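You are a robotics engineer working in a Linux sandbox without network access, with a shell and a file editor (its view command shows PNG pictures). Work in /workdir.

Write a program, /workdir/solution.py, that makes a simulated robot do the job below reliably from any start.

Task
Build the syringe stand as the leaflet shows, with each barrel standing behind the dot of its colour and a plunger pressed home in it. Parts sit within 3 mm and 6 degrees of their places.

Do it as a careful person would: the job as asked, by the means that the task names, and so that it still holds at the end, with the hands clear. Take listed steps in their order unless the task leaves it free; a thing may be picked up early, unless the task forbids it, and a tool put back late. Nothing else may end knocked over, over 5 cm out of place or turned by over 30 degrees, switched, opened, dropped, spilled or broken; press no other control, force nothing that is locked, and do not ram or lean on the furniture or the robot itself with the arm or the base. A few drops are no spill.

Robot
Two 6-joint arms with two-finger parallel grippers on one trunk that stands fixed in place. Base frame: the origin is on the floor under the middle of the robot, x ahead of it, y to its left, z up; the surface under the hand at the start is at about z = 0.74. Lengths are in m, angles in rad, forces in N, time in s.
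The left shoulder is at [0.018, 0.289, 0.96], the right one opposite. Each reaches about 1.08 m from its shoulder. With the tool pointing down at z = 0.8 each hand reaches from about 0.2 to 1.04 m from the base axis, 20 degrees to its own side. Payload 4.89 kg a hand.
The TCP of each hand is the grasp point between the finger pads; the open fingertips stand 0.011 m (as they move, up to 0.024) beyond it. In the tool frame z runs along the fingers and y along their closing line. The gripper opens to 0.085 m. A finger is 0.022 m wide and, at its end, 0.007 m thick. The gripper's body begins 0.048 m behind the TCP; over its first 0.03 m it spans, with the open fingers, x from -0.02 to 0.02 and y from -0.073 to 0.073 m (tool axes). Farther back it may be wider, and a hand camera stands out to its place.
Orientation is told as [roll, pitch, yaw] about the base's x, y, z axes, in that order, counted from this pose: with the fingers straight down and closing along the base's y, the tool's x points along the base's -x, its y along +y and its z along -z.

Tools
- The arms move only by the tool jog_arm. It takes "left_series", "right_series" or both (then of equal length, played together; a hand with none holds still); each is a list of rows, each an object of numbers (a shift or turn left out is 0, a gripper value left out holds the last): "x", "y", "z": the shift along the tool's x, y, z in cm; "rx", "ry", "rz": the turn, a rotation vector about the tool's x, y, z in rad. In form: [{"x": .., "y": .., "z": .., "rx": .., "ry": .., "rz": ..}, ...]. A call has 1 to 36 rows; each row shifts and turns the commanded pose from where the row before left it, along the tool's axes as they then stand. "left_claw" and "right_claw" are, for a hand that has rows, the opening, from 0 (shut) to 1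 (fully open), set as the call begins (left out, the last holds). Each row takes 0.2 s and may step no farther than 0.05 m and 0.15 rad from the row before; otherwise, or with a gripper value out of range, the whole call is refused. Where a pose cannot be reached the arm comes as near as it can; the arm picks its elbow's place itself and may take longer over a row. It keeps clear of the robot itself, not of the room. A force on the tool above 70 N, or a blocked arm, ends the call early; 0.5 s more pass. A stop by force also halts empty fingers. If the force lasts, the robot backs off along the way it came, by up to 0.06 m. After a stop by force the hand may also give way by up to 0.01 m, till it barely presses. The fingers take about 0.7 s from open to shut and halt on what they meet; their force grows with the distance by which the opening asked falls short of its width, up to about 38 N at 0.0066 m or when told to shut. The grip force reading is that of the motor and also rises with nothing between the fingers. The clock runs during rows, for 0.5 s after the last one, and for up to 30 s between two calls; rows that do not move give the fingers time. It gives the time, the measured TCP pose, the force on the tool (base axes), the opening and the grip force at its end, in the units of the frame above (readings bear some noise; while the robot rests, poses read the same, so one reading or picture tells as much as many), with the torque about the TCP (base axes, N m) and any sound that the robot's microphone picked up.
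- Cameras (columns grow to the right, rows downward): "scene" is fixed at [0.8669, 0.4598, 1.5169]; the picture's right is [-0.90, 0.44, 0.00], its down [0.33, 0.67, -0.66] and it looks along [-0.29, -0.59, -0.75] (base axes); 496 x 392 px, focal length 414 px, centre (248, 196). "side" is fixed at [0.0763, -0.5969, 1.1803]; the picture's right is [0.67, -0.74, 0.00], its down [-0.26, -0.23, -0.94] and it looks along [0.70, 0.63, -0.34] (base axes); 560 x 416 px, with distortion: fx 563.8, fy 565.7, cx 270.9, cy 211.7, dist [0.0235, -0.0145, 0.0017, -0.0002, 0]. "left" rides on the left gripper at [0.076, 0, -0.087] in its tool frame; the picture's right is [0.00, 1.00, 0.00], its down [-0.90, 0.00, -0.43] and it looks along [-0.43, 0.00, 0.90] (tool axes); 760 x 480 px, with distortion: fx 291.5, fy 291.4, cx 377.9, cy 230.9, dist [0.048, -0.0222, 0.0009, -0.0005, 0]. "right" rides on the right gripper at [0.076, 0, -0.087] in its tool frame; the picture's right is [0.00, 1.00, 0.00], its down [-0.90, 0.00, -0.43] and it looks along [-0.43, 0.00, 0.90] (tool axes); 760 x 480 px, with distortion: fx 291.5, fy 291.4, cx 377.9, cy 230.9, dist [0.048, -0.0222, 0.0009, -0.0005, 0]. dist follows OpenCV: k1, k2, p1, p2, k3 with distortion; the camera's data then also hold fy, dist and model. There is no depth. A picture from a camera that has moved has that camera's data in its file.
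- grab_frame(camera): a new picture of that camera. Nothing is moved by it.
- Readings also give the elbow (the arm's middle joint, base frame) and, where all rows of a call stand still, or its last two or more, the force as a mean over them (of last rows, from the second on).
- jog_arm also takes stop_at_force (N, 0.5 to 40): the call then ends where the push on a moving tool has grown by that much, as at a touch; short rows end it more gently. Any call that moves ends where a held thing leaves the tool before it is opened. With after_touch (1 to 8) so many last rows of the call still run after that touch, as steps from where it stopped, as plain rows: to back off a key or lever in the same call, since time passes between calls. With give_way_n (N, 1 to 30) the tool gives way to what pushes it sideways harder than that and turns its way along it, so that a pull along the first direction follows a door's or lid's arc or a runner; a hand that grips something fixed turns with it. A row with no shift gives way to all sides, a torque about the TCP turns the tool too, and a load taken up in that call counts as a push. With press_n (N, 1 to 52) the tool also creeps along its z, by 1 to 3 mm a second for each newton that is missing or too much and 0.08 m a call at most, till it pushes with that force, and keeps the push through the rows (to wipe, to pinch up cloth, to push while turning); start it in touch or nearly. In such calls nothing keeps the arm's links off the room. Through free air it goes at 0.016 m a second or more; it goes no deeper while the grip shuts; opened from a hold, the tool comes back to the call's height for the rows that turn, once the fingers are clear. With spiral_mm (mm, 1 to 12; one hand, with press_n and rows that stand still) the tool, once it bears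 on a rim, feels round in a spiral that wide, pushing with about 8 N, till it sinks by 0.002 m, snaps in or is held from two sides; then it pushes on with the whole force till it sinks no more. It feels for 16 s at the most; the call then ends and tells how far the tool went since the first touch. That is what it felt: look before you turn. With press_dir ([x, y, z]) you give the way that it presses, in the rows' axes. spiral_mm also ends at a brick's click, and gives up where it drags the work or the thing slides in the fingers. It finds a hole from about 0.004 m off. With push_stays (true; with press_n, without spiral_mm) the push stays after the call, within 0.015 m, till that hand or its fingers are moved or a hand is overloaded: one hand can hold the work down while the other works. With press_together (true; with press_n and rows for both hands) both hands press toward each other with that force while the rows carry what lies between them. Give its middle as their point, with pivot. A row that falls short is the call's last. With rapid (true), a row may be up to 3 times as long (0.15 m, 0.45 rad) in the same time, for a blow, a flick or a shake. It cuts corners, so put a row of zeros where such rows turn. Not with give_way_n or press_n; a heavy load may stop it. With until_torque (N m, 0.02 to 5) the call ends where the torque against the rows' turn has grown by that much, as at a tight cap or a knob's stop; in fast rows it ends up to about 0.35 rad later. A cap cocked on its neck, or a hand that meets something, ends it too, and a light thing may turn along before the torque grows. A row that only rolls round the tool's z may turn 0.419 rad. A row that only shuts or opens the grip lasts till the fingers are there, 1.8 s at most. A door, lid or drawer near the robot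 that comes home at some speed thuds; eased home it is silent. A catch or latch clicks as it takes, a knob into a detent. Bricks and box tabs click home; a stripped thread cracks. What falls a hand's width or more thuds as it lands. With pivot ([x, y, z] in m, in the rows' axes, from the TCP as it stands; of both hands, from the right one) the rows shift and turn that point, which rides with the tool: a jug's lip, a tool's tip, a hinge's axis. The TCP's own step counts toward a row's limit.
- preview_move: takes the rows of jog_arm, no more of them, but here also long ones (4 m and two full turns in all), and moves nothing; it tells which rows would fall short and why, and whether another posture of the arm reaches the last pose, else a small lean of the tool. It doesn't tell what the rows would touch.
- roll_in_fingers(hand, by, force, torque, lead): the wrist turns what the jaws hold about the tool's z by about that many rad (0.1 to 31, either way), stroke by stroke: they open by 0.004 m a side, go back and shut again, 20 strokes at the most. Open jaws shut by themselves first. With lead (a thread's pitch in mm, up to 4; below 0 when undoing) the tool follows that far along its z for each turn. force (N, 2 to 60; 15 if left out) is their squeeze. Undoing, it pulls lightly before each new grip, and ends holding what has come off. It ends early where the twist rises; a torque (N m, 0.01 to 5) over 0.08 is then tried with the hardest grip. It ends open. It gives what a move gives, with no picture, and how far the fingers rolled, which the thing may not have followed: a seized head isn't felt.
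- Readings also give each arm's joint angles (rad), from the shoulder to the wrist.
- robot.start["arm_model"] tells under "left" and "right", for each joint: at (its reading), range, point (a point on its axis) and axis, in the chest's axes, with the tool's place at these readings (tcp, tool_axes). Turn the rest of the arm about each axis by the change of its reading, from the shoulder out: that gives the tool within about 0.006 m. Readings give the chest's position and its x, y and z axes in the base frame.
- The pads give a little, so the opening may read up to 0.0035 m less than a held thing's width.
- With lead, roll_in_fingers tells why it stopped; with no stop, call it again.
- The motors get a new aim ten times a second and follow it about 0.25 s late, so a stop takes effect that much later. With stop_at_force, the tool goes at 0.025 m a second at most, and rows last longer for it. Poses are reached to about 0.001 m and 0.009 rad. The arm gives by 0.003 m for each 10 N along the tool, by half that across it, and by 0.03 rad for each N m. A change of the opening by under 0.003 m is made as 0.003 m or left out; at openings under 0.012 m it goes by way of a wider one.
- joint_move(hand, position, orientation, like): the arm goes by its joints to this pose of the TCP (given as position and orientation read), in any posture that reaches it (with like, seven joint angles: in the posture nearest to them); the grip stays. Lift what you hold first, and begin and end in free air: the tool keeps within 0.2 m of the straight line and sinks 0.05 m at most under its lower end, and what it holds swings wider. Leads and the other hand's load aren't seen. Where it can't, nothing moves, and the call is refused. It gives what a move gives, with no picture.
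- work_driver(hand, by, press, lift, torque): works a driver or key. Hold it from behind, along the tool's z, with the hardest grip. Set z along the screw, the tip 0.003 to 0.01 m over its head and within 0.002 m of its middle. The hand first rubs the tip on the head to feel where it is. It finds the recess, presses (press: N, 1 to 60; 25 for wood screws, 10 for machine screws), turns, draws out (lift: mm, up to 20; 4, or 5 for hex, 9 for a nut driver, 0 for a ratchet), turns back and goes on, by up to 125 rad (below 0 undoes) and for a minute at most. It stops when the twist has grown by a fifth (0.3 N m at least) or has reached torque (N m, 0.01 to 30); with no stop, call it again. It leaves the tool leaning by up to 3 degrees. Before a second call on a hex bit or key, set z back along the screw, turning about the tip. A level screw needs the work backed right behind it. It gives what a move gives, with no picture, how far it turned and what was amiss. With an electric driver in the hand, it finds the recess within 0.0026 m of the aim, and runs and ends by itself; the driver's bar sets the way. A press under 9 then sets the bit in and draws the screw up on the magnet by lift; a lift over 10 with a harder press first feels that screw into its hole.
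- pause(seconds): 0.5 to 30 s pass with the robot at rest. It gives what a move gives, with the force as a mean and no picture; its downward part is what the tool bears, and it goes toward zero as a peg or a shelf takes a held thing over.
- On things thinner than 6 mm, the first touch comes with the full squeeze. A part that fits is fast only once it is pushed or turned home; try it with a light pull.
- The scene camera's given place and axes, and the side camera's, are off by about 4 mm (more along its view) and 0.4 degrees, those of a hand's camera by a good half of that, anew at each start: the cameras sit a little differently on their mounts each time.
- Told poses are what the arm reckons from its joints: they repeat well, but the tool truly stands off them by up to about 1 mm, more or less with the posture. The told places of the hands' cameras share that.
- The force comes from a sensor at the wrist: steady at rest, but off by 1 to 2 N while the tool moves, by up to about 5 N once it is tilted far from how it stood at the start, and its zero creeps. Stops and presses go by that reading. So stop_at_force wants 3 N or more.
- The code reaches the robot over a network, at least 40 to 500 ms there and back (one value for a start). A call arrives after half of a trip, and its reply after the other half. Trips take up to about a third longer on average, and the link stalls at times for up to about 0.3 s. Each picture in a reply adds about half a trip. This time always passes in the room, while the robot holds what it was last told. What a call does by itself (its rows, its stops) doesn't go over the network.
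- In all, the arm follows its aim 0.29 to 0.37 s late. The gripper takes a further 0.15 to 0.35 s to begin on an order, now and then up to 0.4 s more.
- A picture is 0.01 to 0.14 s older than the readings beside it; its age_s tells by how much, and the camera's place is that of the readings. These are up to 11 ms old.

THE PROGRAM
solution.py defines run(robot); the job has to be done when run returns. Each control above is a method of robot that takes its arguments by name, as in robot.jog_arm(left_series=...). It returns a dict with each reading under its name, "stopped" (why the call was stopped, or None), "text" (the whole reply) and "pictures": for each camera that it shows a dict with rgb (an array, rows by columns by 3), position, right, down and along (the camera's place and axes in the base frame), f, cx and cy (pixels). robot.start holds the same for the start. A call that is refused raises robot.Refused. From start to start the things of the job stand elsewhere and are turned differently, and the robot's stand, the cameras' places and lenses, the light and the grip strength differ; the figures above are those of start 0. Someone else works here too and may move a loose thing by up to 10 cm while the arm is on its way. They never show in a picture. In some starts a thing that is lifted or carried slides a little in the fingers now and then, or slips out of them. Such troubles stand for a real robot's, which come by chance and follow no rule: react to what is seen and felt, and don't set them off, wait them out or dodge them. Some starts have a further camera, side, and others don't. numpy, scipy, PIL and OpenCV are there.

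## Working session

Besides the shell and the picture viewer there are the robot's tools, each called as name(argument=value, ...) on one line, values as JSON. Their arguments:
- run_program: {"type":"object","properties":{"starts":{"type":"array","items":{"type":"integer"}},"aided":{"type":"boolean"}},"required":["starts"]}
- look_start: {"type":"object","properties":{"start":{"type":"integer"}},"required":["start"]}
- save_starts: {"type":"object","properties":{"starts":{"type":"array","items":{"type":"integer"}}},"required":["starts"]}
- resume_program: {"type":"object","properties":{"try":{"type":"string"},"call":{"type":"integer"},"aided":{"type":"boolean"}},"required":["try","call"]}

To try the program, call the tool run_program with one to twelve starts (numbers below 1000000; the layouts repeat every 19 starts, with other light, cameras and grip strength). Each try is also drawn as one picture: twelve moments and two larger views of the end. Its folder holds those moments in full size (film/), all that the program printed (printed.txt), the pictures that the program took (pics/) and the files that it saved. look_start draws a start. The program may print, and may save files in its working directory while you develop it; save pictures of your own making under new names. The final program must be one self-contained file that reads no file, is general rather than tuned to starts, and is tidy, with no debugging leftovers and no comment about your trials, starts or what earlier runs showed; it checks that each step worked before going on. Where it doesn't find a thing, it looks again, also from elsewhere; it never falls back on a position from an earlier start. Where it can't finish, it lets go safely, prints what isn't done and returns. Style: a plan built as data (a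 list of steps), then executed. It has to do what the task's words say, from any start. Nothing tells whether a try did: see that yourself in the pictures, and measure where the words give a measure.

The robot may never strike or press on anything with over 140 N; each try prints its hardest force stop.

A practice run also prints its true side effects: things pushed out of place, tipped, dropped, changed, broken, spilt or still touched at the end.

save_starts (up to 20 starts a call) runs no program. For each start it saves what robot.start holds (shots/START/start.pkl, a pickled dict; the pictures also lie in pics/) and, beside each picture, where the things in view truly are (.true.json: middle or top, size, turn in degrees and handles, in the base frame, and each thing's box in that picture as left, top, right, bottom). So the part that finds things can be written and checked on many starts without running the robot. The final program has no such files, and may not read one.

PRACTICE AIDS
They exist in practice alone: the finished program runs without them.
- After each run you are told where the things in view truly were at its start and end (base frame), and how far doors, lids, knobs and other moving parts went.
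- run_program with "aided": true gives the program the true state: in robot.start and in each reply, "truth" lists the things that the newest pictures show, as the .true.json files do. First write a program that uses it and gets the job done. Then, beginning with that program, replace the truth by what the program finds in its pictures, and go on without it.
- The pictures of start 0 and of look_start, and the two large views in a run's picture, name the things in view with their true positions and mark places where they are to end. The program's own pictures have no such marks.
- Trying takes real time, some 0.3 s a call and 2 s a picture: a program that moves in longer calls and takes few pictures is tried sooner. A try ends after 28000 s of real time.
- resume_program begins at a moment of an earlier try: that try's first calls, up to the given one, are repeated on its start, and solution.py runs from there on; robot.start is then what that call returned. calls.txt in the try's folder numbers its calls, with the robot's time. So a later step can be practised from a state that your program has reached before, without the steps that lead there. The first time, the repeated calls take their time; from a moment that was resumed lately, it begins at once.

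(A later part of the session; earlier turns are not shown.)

View /workdir/view/side0.png

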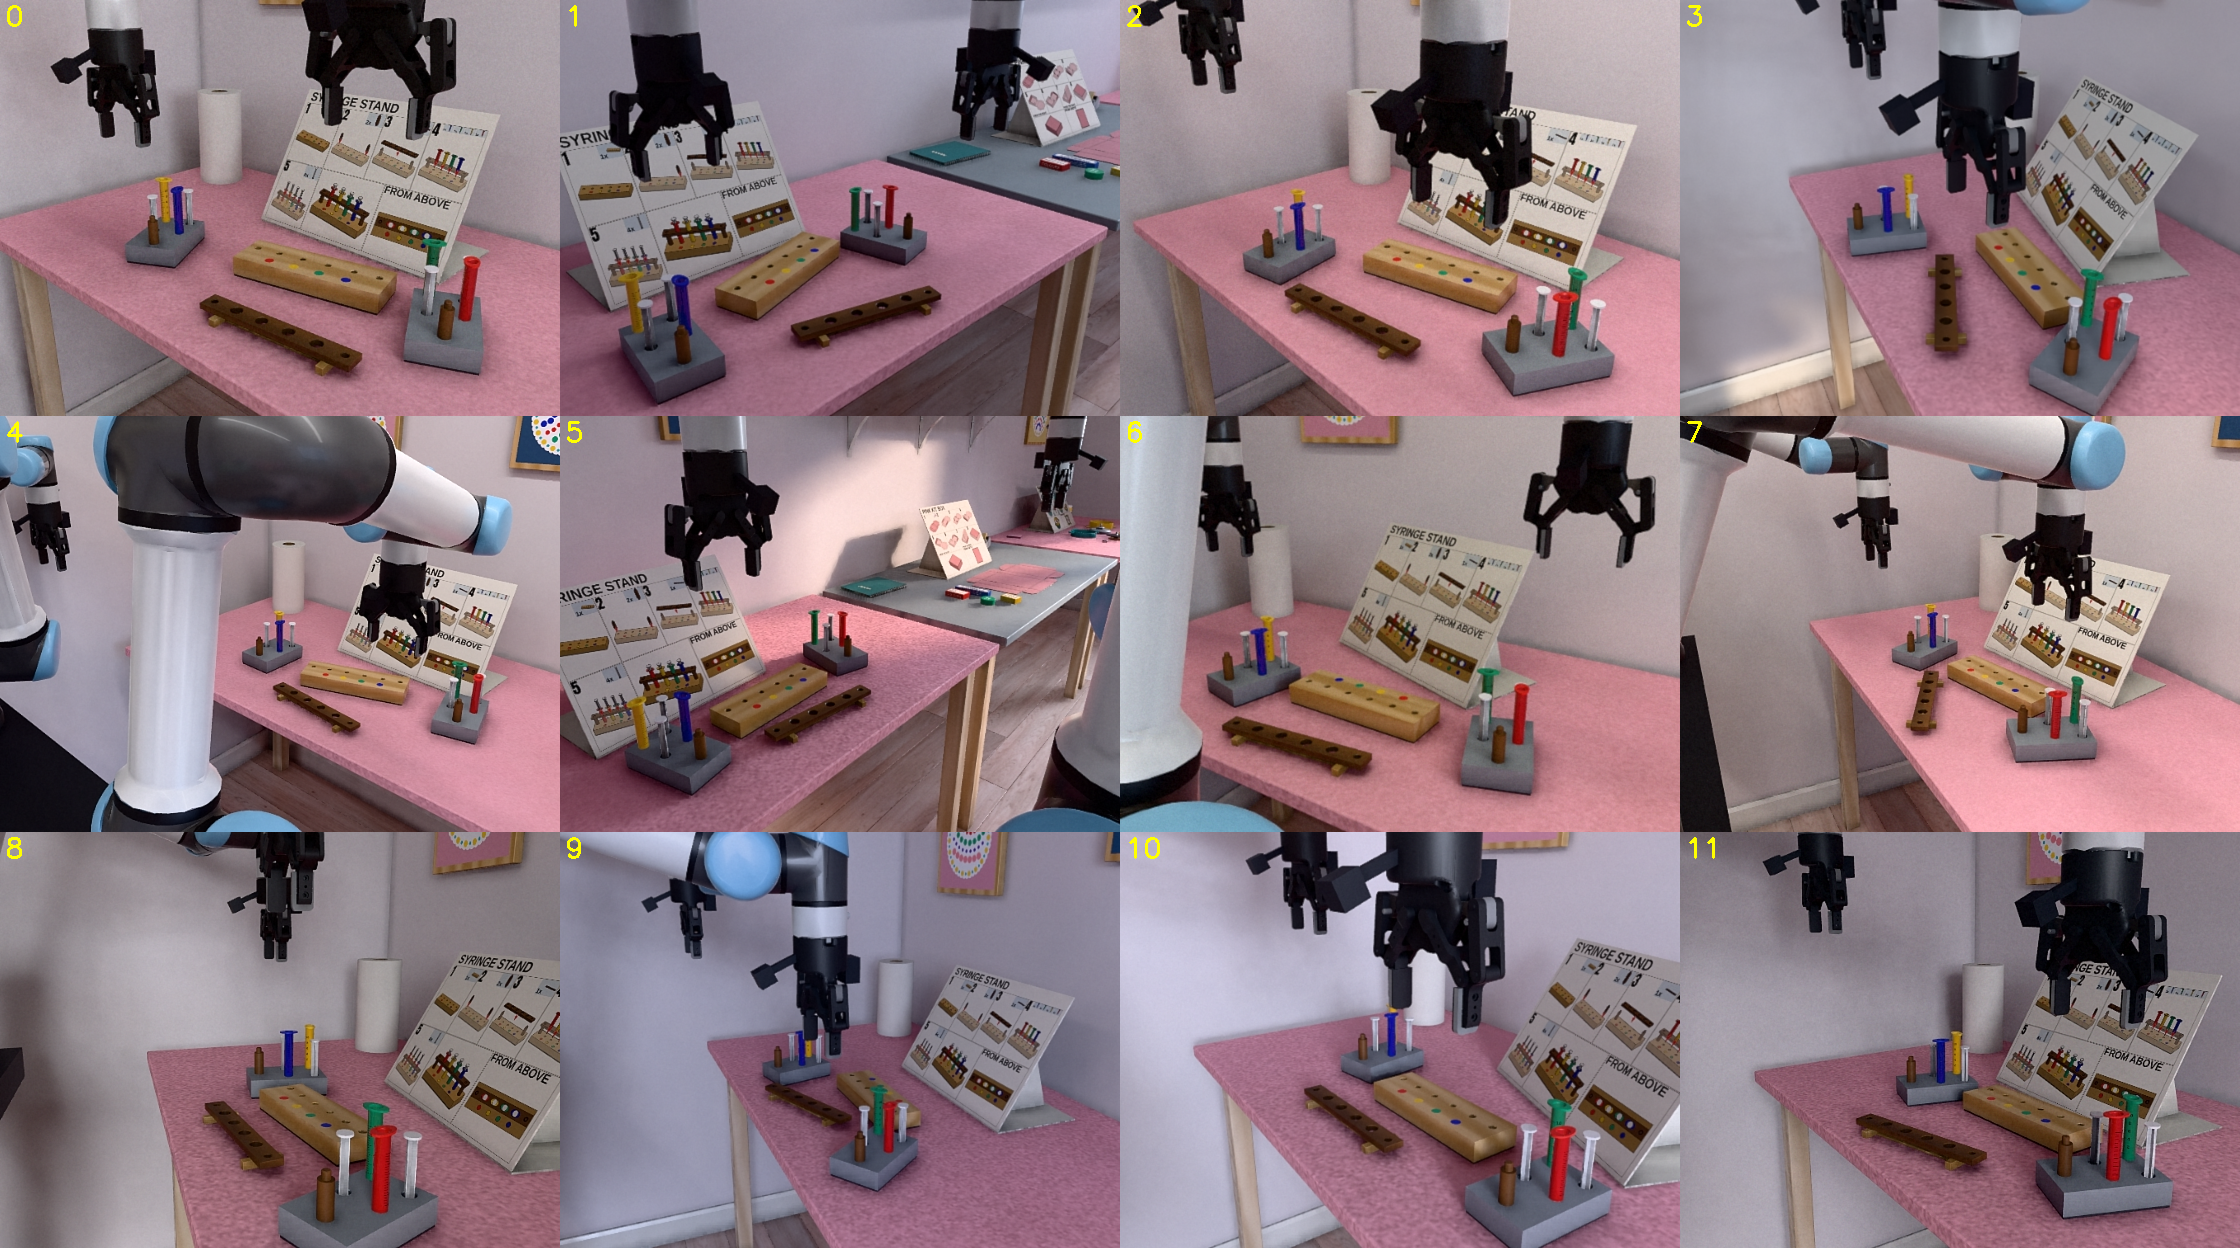

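View /workdir/view/side1.png

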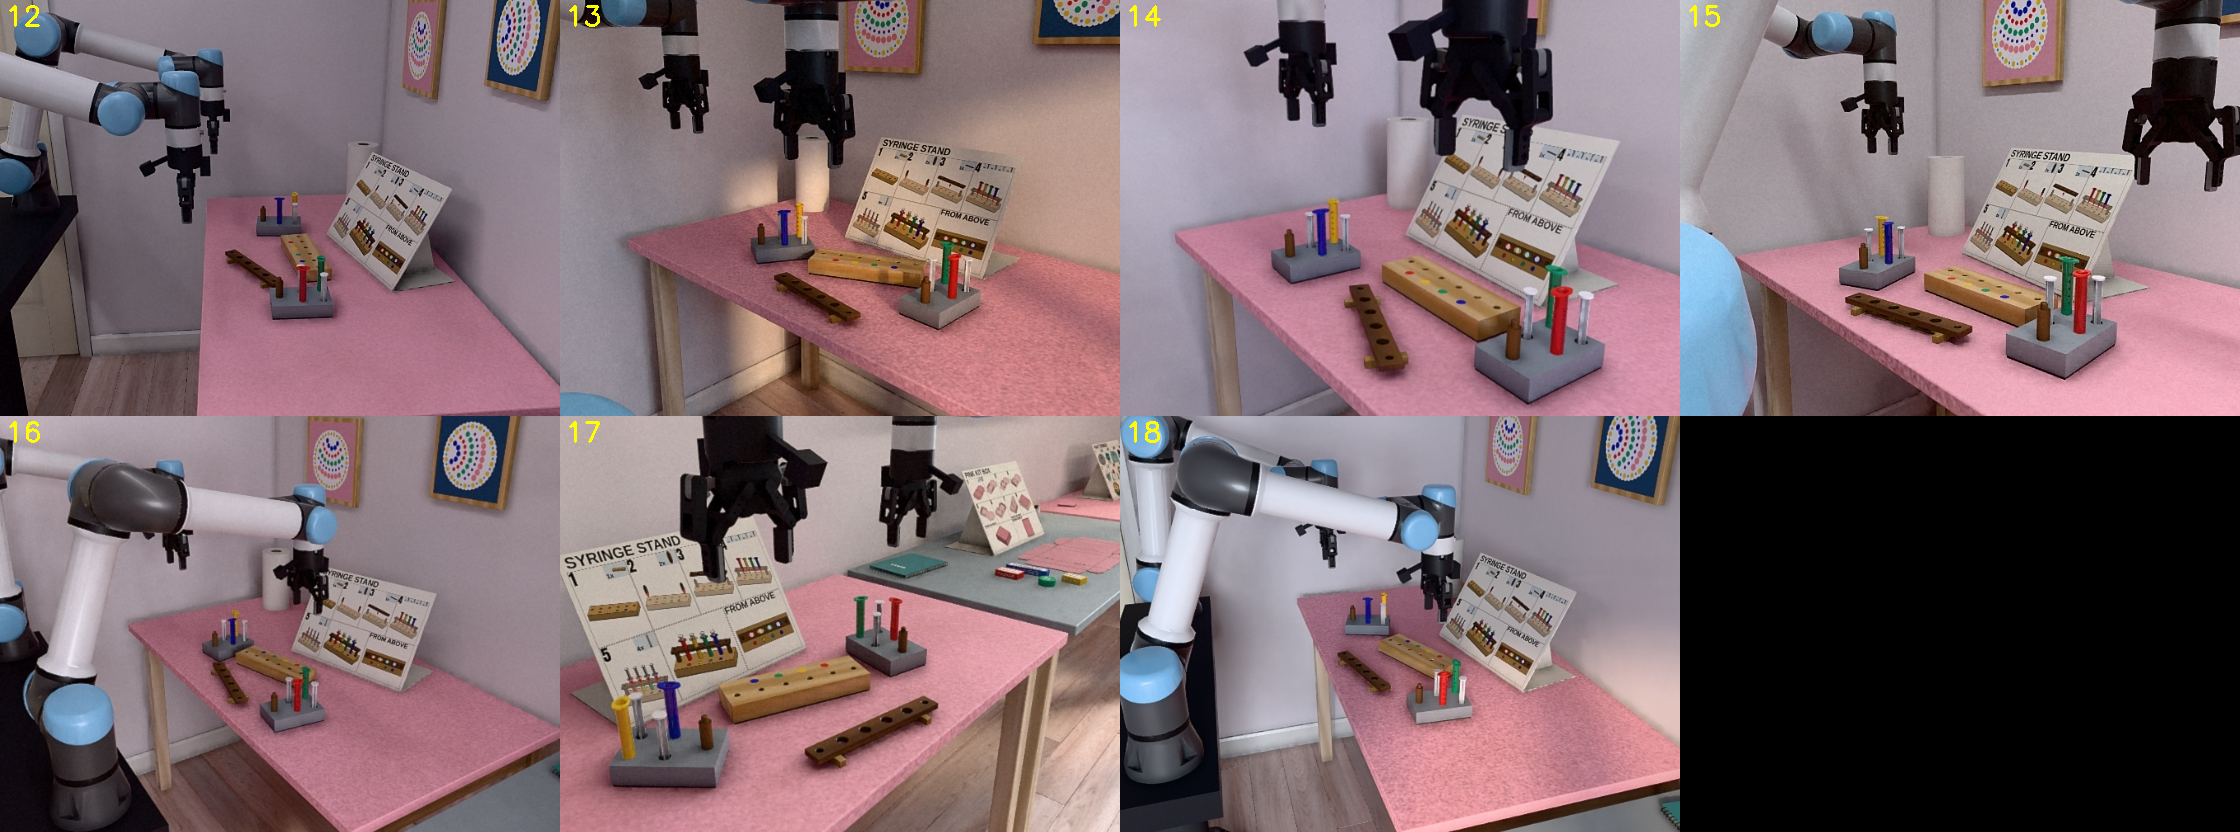

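```bash
cd /workdir; cat > dev/lib0.py <<'EOF'
import numpy as np, cv2, pickle, time
from scipy.spatial.transform import Rotation as Rot
R0=np.diag([-1.,1.,-1.])
def rpy(r,p,y): return Rot.from_euler('xyz',[r,p,y]).as_matrix()@R0
class Bot:
    def __init__(s,robot):
        s.r=robot; s.last=dict(robot.start); s.n=0; s.shots=[]
    def upd(s,rep):
        s.last.update(rep); return rep
    def pose(s,h): return np.array(s.last[h+'_position']), rpy(*s.last[h+'_orientation'])
    def rows(s,p0,Ra,p1,Rb,step=0.04,turn=0.12):
        w=Rot.from_matrix(Ra.T@Rb).as_rotvec()
        n=max(1,int(np.ceil(max(np.linalg.norm(p1-p0)/step,np.linalg.norm(w)/turn))))
        out=[];R=Ra
        for i in range(n):
            d=R.T@(p1-p0)/n*100
            out.append(dict(x=d[0],y=d[1],z=d[2],rx=w[0]/n,ry=w[1]/n,rz=w[2]/n))
            R=R@Rot.from_rotvec(w/n).as_matrix()
        return [{k:float(v) for k,v in r.items()} for r in out]
    def go(s,h,p,R=None,claw=None,step=0.04,extra=0,quiet=False,**kw):
        p0,Ra=s.pose(h)
        if R is None: R=Ra
        rows=s.rows(p0,Ra,np.array(p,float),R,step)+[dict(x=0.)]*extra
        if claw is not None: kw[h+'_claw']=claw
        while rows:
            rep=s.upd(s.r.jog_arm(**{h+'_series':rows[:36]},**kw)); rows=rows[36:]
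            if rep['stopped']: break
        q,Rq=s.pose(h)
        if not quiet: print('go',h,'t',rep['time'],np.round(p,4),'err mm',np.round((q-p)*1000,1),'rot',np.round(Rot.from_matrix(Rq@R.T).as_rotvec(),4),'F',rep[h+'_force'],'op',rep[h+'_opening'],rep[h+'_gripper_force'],rep['stopped'],list(rep.get('pictures',{})))
        return rep
    def shot(s,cam,tag=''):
        rep=s.r.grab_frame(camera=cam); pic=rep['pictures'][cam]
        s.shots.append(dict(tag=tag,cam=cam,pic=pic,state={k:v for k,v in s.last.items() if k not in('pictures','text')},truth=rep.get('truth')))
        return pic
    def save(s,name='shots.pkl'):
        pickle.dump(s.shots,open(name,'wb'))
EOF
cat > dev/e1.py <<'EOF'
def run(robot):
    b=Bot(robot)
    print(robot.start.get('truth'))
    rep=b.go('right',[0.55,-0.40,1.05],rpy(0,0,0)); print(rep['text']); print(rep.keys())
    rep=b.go('left',[0.60,0.25,1.0],rpy(0,0,0))
    # camera straight down
    rep=robot.grab_frame(camera='left'); print(rep['text'], rep.keys())
    b.go('left',[0.60,0.205,0.93],rpy(0,0,0)); b.shot('left','blockL')
    b.go('left',[0.62,0.205,0.90],rpy(0,0.44,0)); b.shot('left','blockL top')
    b.go('left',[0.56,0.205,0.88],rpy(0,-0.5,0)); b.shot('left','blockL side')
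    b.go('left',[0.55,0.35,1.05],rpy(0,0,0))
    b.go('right',[0.70,-0.083,1.0],rpy(0,0,0))
    b.go('right',[0.76,-0.083,0.86],rpy(0,0,0.2)); b.shot('right','base')
    b.go('right',[0.74,-0.083,0.84],rpy(0,0.3,0.2)); b.shot('right','base top')
    b.go('right',[0.60,-0.148,0.83],rpy(0,0.3,0.08)); b.shot('right','rail top')
    b.go('right',[0.70,-0.0,0.95],rpy(0,0,0.0))
    b.go('right',[0.78,-0.0,0.97],rpy(0,-0.45,0.0)); b.shot('right','leaflet')
    b.go('right',[0.80,-0.0,0.90],rpy(0,-0.45,0.0)); b.shot('right','leaflet')
    b.go('right',[0.65,-0.1,1.0],rpy(0,0,0.0))
    b.save()
EOF
cat dev/lib0.py dev/e1.py > solution.py
```

```text
(no output)
```

run_program(starts=[0], aided=true)

```text
start 0: the program ran to its end; ended at 33 s after 23 calls; force stops 0; side effects: none; picture: runs/002_start0/film.png
truly, at the start (base frame, m): syringe stand base middle [0.749, -0.083, 0.758], turned -78.0 degrees; stand post middle [0.626, 0.181, 0.797], turned -63.0 degrees; stand post middle [0.697, -0.341, 0.797], turned -66.0 degrees; stand rail middle [0.583, -0.148, 0.757], turned -85.0 degrees; syringe barrel middle [0.756, -0.341, 0.805], turned 24.0 degrees; syringe barrel middle [0.707, 0.251, 0.805], turned -63.0 degrees; syringe barrel middle [0.781, -0.275, 0.805], turned -66.0 degrees; syringe barrel middle [0.685, 0.184, 0.805], turned 27.0 degrees; syringe plunger middle [0.802, -0.32, 0.794], turned -66.0 degrees; syringe plunger middle [0.73, 0.207, 0.794], turned -63.0 degrees; syringe plunger middle [0.736, -0.296, 0.794], turned -66.0 degrees; syringe plunger middle [0.663, 0.228, 0.794], turned -63.0 degrees; drying block middle [0.672, 0.205, 0.758], turned -63.0 degrees; rail rest middle [0.583, -0.148, 0.746], turned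 -85.0 degrees; drying block middle [0.744, -0.319, 0.758], turned -66.0 degrees
truly, at the end (base frame, m): syringe stand base middle [0.749, -0.083, 0.758], turned -78.0 degrees; stand post middle [0.626, 0.181, 0.797], turned -63.0 degrees; stand post middle [0.697, -0.341, 0.797], turned -66.0 degrees; stand rail middle [0.583, -0.148, 0.757], turned -85.0 degrees; syringe barrel middle [0.756, -0.341, 0.805], turned 24.0 degrees; syringe barrel middle [0.707, 0.251, 0.805], turned -63.0 degrees; syringe barrel middle [0.781, -0.275, 0.805], turned -66.0 degrees; syringe barrel middle [0.685, 0.184, 0.805], turned 27.0 degrees; syringe plunger middle [0.802, -0.32, 0.794], turned -66.0 degrees; syringe plunger middle [0.73, 0.207, 0.794], turned -63.0 degrees; syringe plunger middle [0.736, -0.296, 0.794], turned -66.0 degrees; syringe plunger middle [0.663, 0.228, 0.794], turned -63.0 degrees; rail rest middle [0.583, -0.148, 0.746], turned -85.0 degrees; drying block middle [0.744, -0.319, 0.758], turned -66.0 degrees; drying block middle [0.672, 0.205, 0.758], turned -63.0 degrees; syringe leaflet middle [0.991, -0.035, 0.873], turned -92.0 degrees

right_opening: 0.0853
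right_gripper_force: 0.1
right_joint angles: [-0.237, -0.023, 0.0, 1.831, 1.808, 1.569, -0.237]
right_elbow: [0.0521, -0.4111, 1.385]
right joints allow a turn about the tool's z of: [3.142, -2.793]
chest position: [0.0, 0.0, 0.96]
chest axes: [[1.0, 0.0, 0.0], [0.0, 1.0, 0.0], [0.0, 0.0, 1.0]]
dict_keys(['stopped', 'text', 'time', 'left_position', 'left_orientation', 'left_force', 'left_wrist_torque', 'left_opening', 'left_gripper_force', 'left_joint angles', 'left_elbow', 'right_position', 'right_orientation', 'right_force', 'right_wrist_torque', 'right_opening', 'right_gripper_force', 'right_joint angles', 'right_elbow', "right joints allow a turn about the tool's z of", 'chest position', 'chest axes', 'truth', 'pictures'])
go left t 3.3 [0.6  0.25 1.  ] err mm [ 0.1  0.6 -0.2] rot [-0.004  0.003  0.003] F [-0.2, -0.2, 0.6] op 0.0853 0.1 None []
taken dict_keys(['stopped', 'text', 'taken', 'truth', 'pictures'])
go left t 5.6 [0.6   0.205 0.93 ] err mm [ 0.1  0.  -0.1] rot [ 0.004 -0.002 -0.004] F [1.0, 0.2, 0.3] op 0.0853 0.0 None []
go left t 8.0 [0.62  0.205 0.9  ] err mm [-0.5  0.8  0.4] rot [-0.     0.     0.001] F [-0.8, 0.8, 1.5] op 0.0853 0.1 None []
go left t 11.2 [0.56  0.205 0.88 ] err mm [ 0.5 -0.3 -0.1] rot [0.0018 0.001  0.003 ] F [1.4, -1.2, -0.5] op 0.0853 0.1 None []
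go left t 14.3 [0.55 0.35 1.05] err mm [-0.6 -0.6  0. ] rot [-0.004 -0.003 -0.002] F [-0.9, 0.5, -0.4] op 0.0853 0.0 None []
go right t 17.1 [ 0.7   -0.083  1.   ] err mm [ 0.3  0.3 -0.9] rot [-0.002  0.002  0.   ] F [0.7, 0.1, 0.1] op 0.0853 0.0 None []
go right t 18.9 [ 0.76  -0.083  0.86 ] err mm [ 0.4 -0.5  1. ] rot [ 0.0018 -0.0037 -0.004 ] F [0.4, -0.1, 0.5] op 0.0853 0.1 None []
go right t 21.1 [ 0.74  -0.083  0.84 ] err mm [-0.4  0.3 -0.2] rot [-0.0017  0.0037  0.0023] F [0.8, -0.2, 0.5] op 0.0853 0.1 None []
go right t 23.4 [ 0.6   -0.148  0.83 ] err mm [ 0.  -0.2 -0.5] rot [0.0038 0.0003 0.0008] F [1.2, 0.0, 0.3] op 0.0853 0.1 None []
go right t 26.2 [ 0.7  -0.    0.95] err mm [-0.3  0.6 -0.4] rot [-0.005 -0.     0.004] F [0.6, -0.6, 0.1] op 0.0853 0.1 None []
go right t 28.0 [ 0.78 -0.    0.97] err mm [ 0.6 -0.5  0.4] rot [ 0.0045 -0.     -0.0018] F [-0.4, 0.0, -0.2] op 0.0853 0.0 None []
go right t 30.1 [ 0.8 -0.   0.9] err mm [ 0.2 -0.4  0.1] rot [ 0.0027 -0.     -0.0007] F [0.1, -0.4, 0.3] op 0.0853 0.1 None []
go right t 32.9 [ 0.65 -0.1   1.  ] err mm [-1.1  1.2 -0.6] rot [ 0.    -0.005  0.003] F [0.5, -0.1, -0.6] op 0.0853 0.0 None []
```

```bash
cd /workdir; ls -R runs/002_start0 | head -50; cat runs/002_start0/calls.txt | head -5 | cut -c1-300; python3 -c "
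import pickle, numpy as np, cv2
from PIL import Image
S=pickle.load(open('runs/002_start0/shots.pkl','rb'))
ims=[s['pic']['rgb'] for s in S]
Image.fromarray(np.vstack([np.hstack(ims[0:2]),np.hstack(ims[2:4]),np.hstack(ims[4:6])])).save('view/a.png')
Image.fromarray(np.hstack([cv2.resize(i[:330,130:630],None,fx=2,fy=2,interpolation=cv2.INTER_CUBIC) for i in ims[6:8]])).save('view/b.png')
"
```

```text
runs/002_start0:
calls.txt
film
film.png
pics
printed.txt
shots.pkl
solution.py

runs/002_start0/film:
00_0s.png
01_6s.png
02_6s.png
03_11s.png
04_11s.png
05_17s.png
06_17s.png
07_23s.png
08_23s.png
09_30s.png
10_30s.png
11_33s.png

runs/002_start0/pics:
000_left.json
000_left.png
000_right.json
000_right.png
000_scene.json
000_scene.png
000_side.json
000_side.png
003_left.json
003_left.png
006_left.json
006_left.png
008_left.json
008_left.png
011_left.json
011_left.png
016_right.json
016_right.png
018_right.json
018_right.png
021_right.json
021_right.png
024_right.json
024_right.png
027_right.json
027_right.png
1 1.5 s jog_arm
2 3.3 s jog_arm
3 3.7 s grab_frame
4 5.6 s jog_arm
5 6.0 s grab_frame
```

View /workdir/view/a.png

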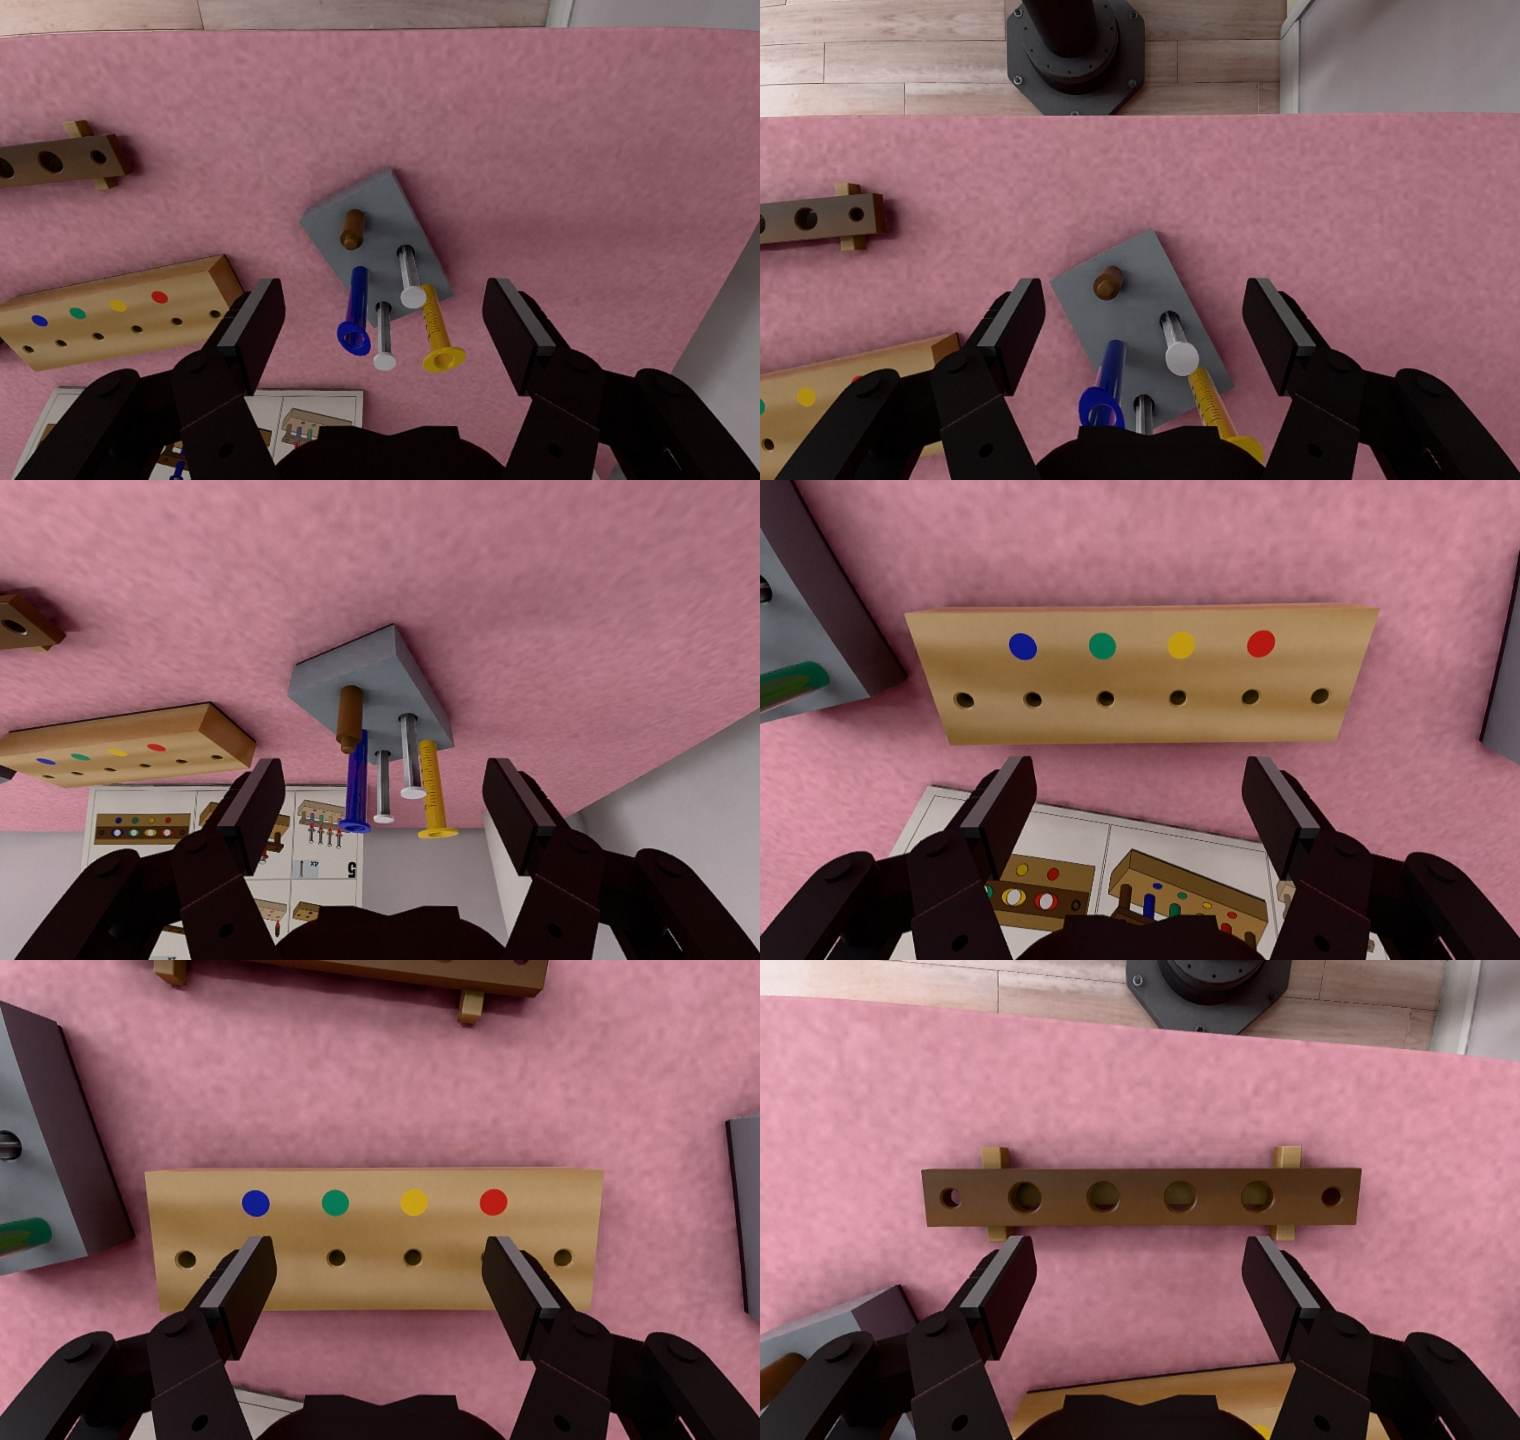

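View /workdir/view/b.png

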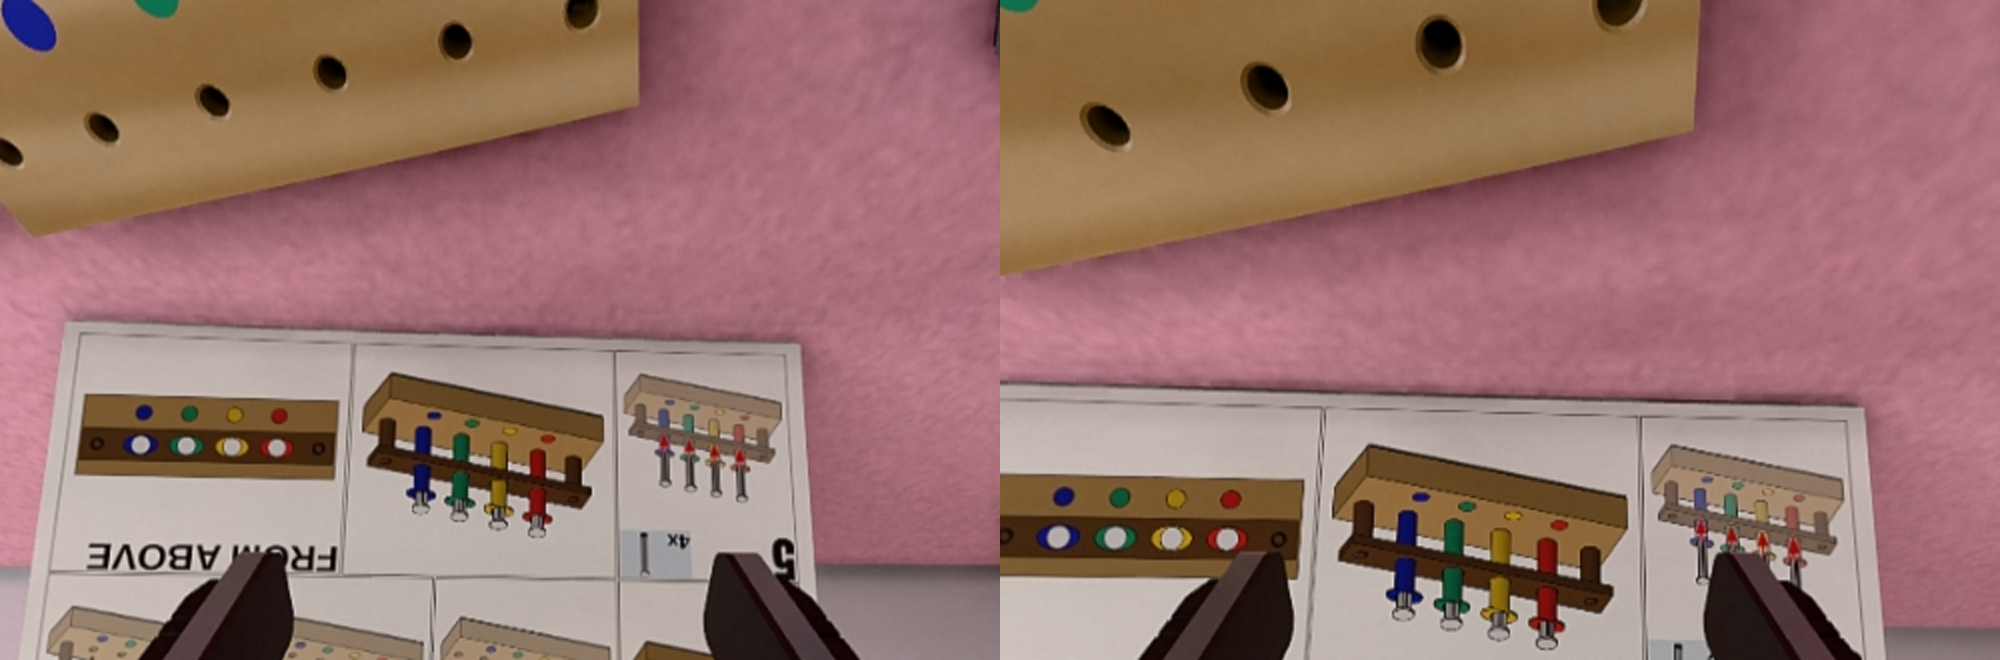

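```bash
cd /workdir; cat > dev/geo.py <<'EOF'
import numpy as np, cv2
def camR(p):
    R=np.column_stack([p['right'],p['down'],p['along']]); u,_,vt=np.linalg.svd(R); return u@vt
def project(p,X):
    X=np.asarray(X,float); c=(X-p['position'])@camR(p)
    x=c[...,0]/c[...,2]; y=c[...,1]/c[...,2]
    if 'dist' in p:
        k1,k2,p1,p2,k3=p['dist']; r=x*x+y*y; g=1+k1*r+k2*r*r+k3*r**3
        x,y=x*g+2*p1*x*y+p2*(r+2*x*x), y*g+p1*(r+2*y*y)+2*p2*x*y
    return np.stack([x*p['f']+p['cx'],y*p.get('fy',p['f'])+p['cy']],-1)
def rect(p,o,ex,ey,xr,yr,res):
    xs=np.arange(xr[0],xr[1],res); ys=np.arange(yr[0],yr[1],res)
    X=np.array(o)+xs[None,:,None]*np.array(ex)+ys[:,None,None]*np.array(ey)
    uv=project(p,X).astype(np.float32)
    return cv2.remap(p['rgb'],uv[...,0],uv[...,1],cv2.INTER_CUBIC)
def grid(im,xr,yr,res,step=0.01):
    im=im.copy()
    for x in np.arange(np.ceil(xr[0]/step)*step,xr[1],step):
        for y in np.arange(np.ceil(yr[0]/step)*step,yr[1],step):
            c=(int(round((x-xr[0])/res)),int(round((y-yr[0])/res)))
            cv2.drawMarker(im,c,(0,255,255) if abs(x)<1e-6 or abs(y)<1e-6 else (255,255,255),cv2.MARKER_CROSS,5,1)
    return im
EOF
python3 -c "
import sys; sys.path.insert(0,'dev')
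from geo import *
import pickle
from PIL import Image
S=pickle.load(open('runs/002_start0/shots.pkl','rb'))
def ax(a): a=np.radians(a); return [np.cos(a),np.sin(a),0],[np.sin(a),-np.cos(a),0]
xr=(-.14,.14);res=.00016
a=grid(rect(S[3]['pic'],[.749,-.083,.776],*ax(-78),xr,(-.05,.05),res),xr,(-.05,.05),res)
b=grid(rect(S[5]['pic'],[.583,-.148,.762],*ax(-85),xr,(-.035,.035),res),xr,(-.035,.035),res)
Image.fromarray(np.vstack([a,b])).save('view/a.png')
ims=[cv2.resize(S[i]['pic']['rgb'][y:y+240,x:x+200],None,fx=3.3,fy=3.3,interpolation=cv2.INTER_CUBIC) for i,x,y in ((0,285,150),(1,285,220),(2,275,135))]
Image.fromarray(np.hstack(ims)).save('view/b.png')
"; head -c 3000 runs/002_start0/printed.txt | head -1 | cut -c1-600
```

```text
[{'name': 'syringe stand base', 'centre': [0.749, -0.083, 0.758], 'size': [0.26, 0.085, 0.036], 'yaw': -78.0, 'tilt': 0, 'foot_top_z': [0.74, 0.776]}, {'name': 'stand post', 'centre': [0.626, 0.181, 0.797], 'size': [0.018, 0.018, 0.061], 'yaw': -63.0, 'tilt': 0, 'foot_top_z': [0.766, 0.827]}, {'name': 'stand post', 'centre': [0.697, -0.341, 0.797], 'size': [0.018, 0.018, 0.061], 'yaw': -66.0, 'tilt': 0, 'foot_top_z': [0.766, 0.827]}, {'name': 'stand rail', 'centre': [0.583, -0.148, 0.757], 'size': [0.255, 0.034, 0.01], 'yaw': -85.0, 'tilt': 0, 'foot_top_z': [0.752, 0.762]}, {'name': 'syringe b
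```

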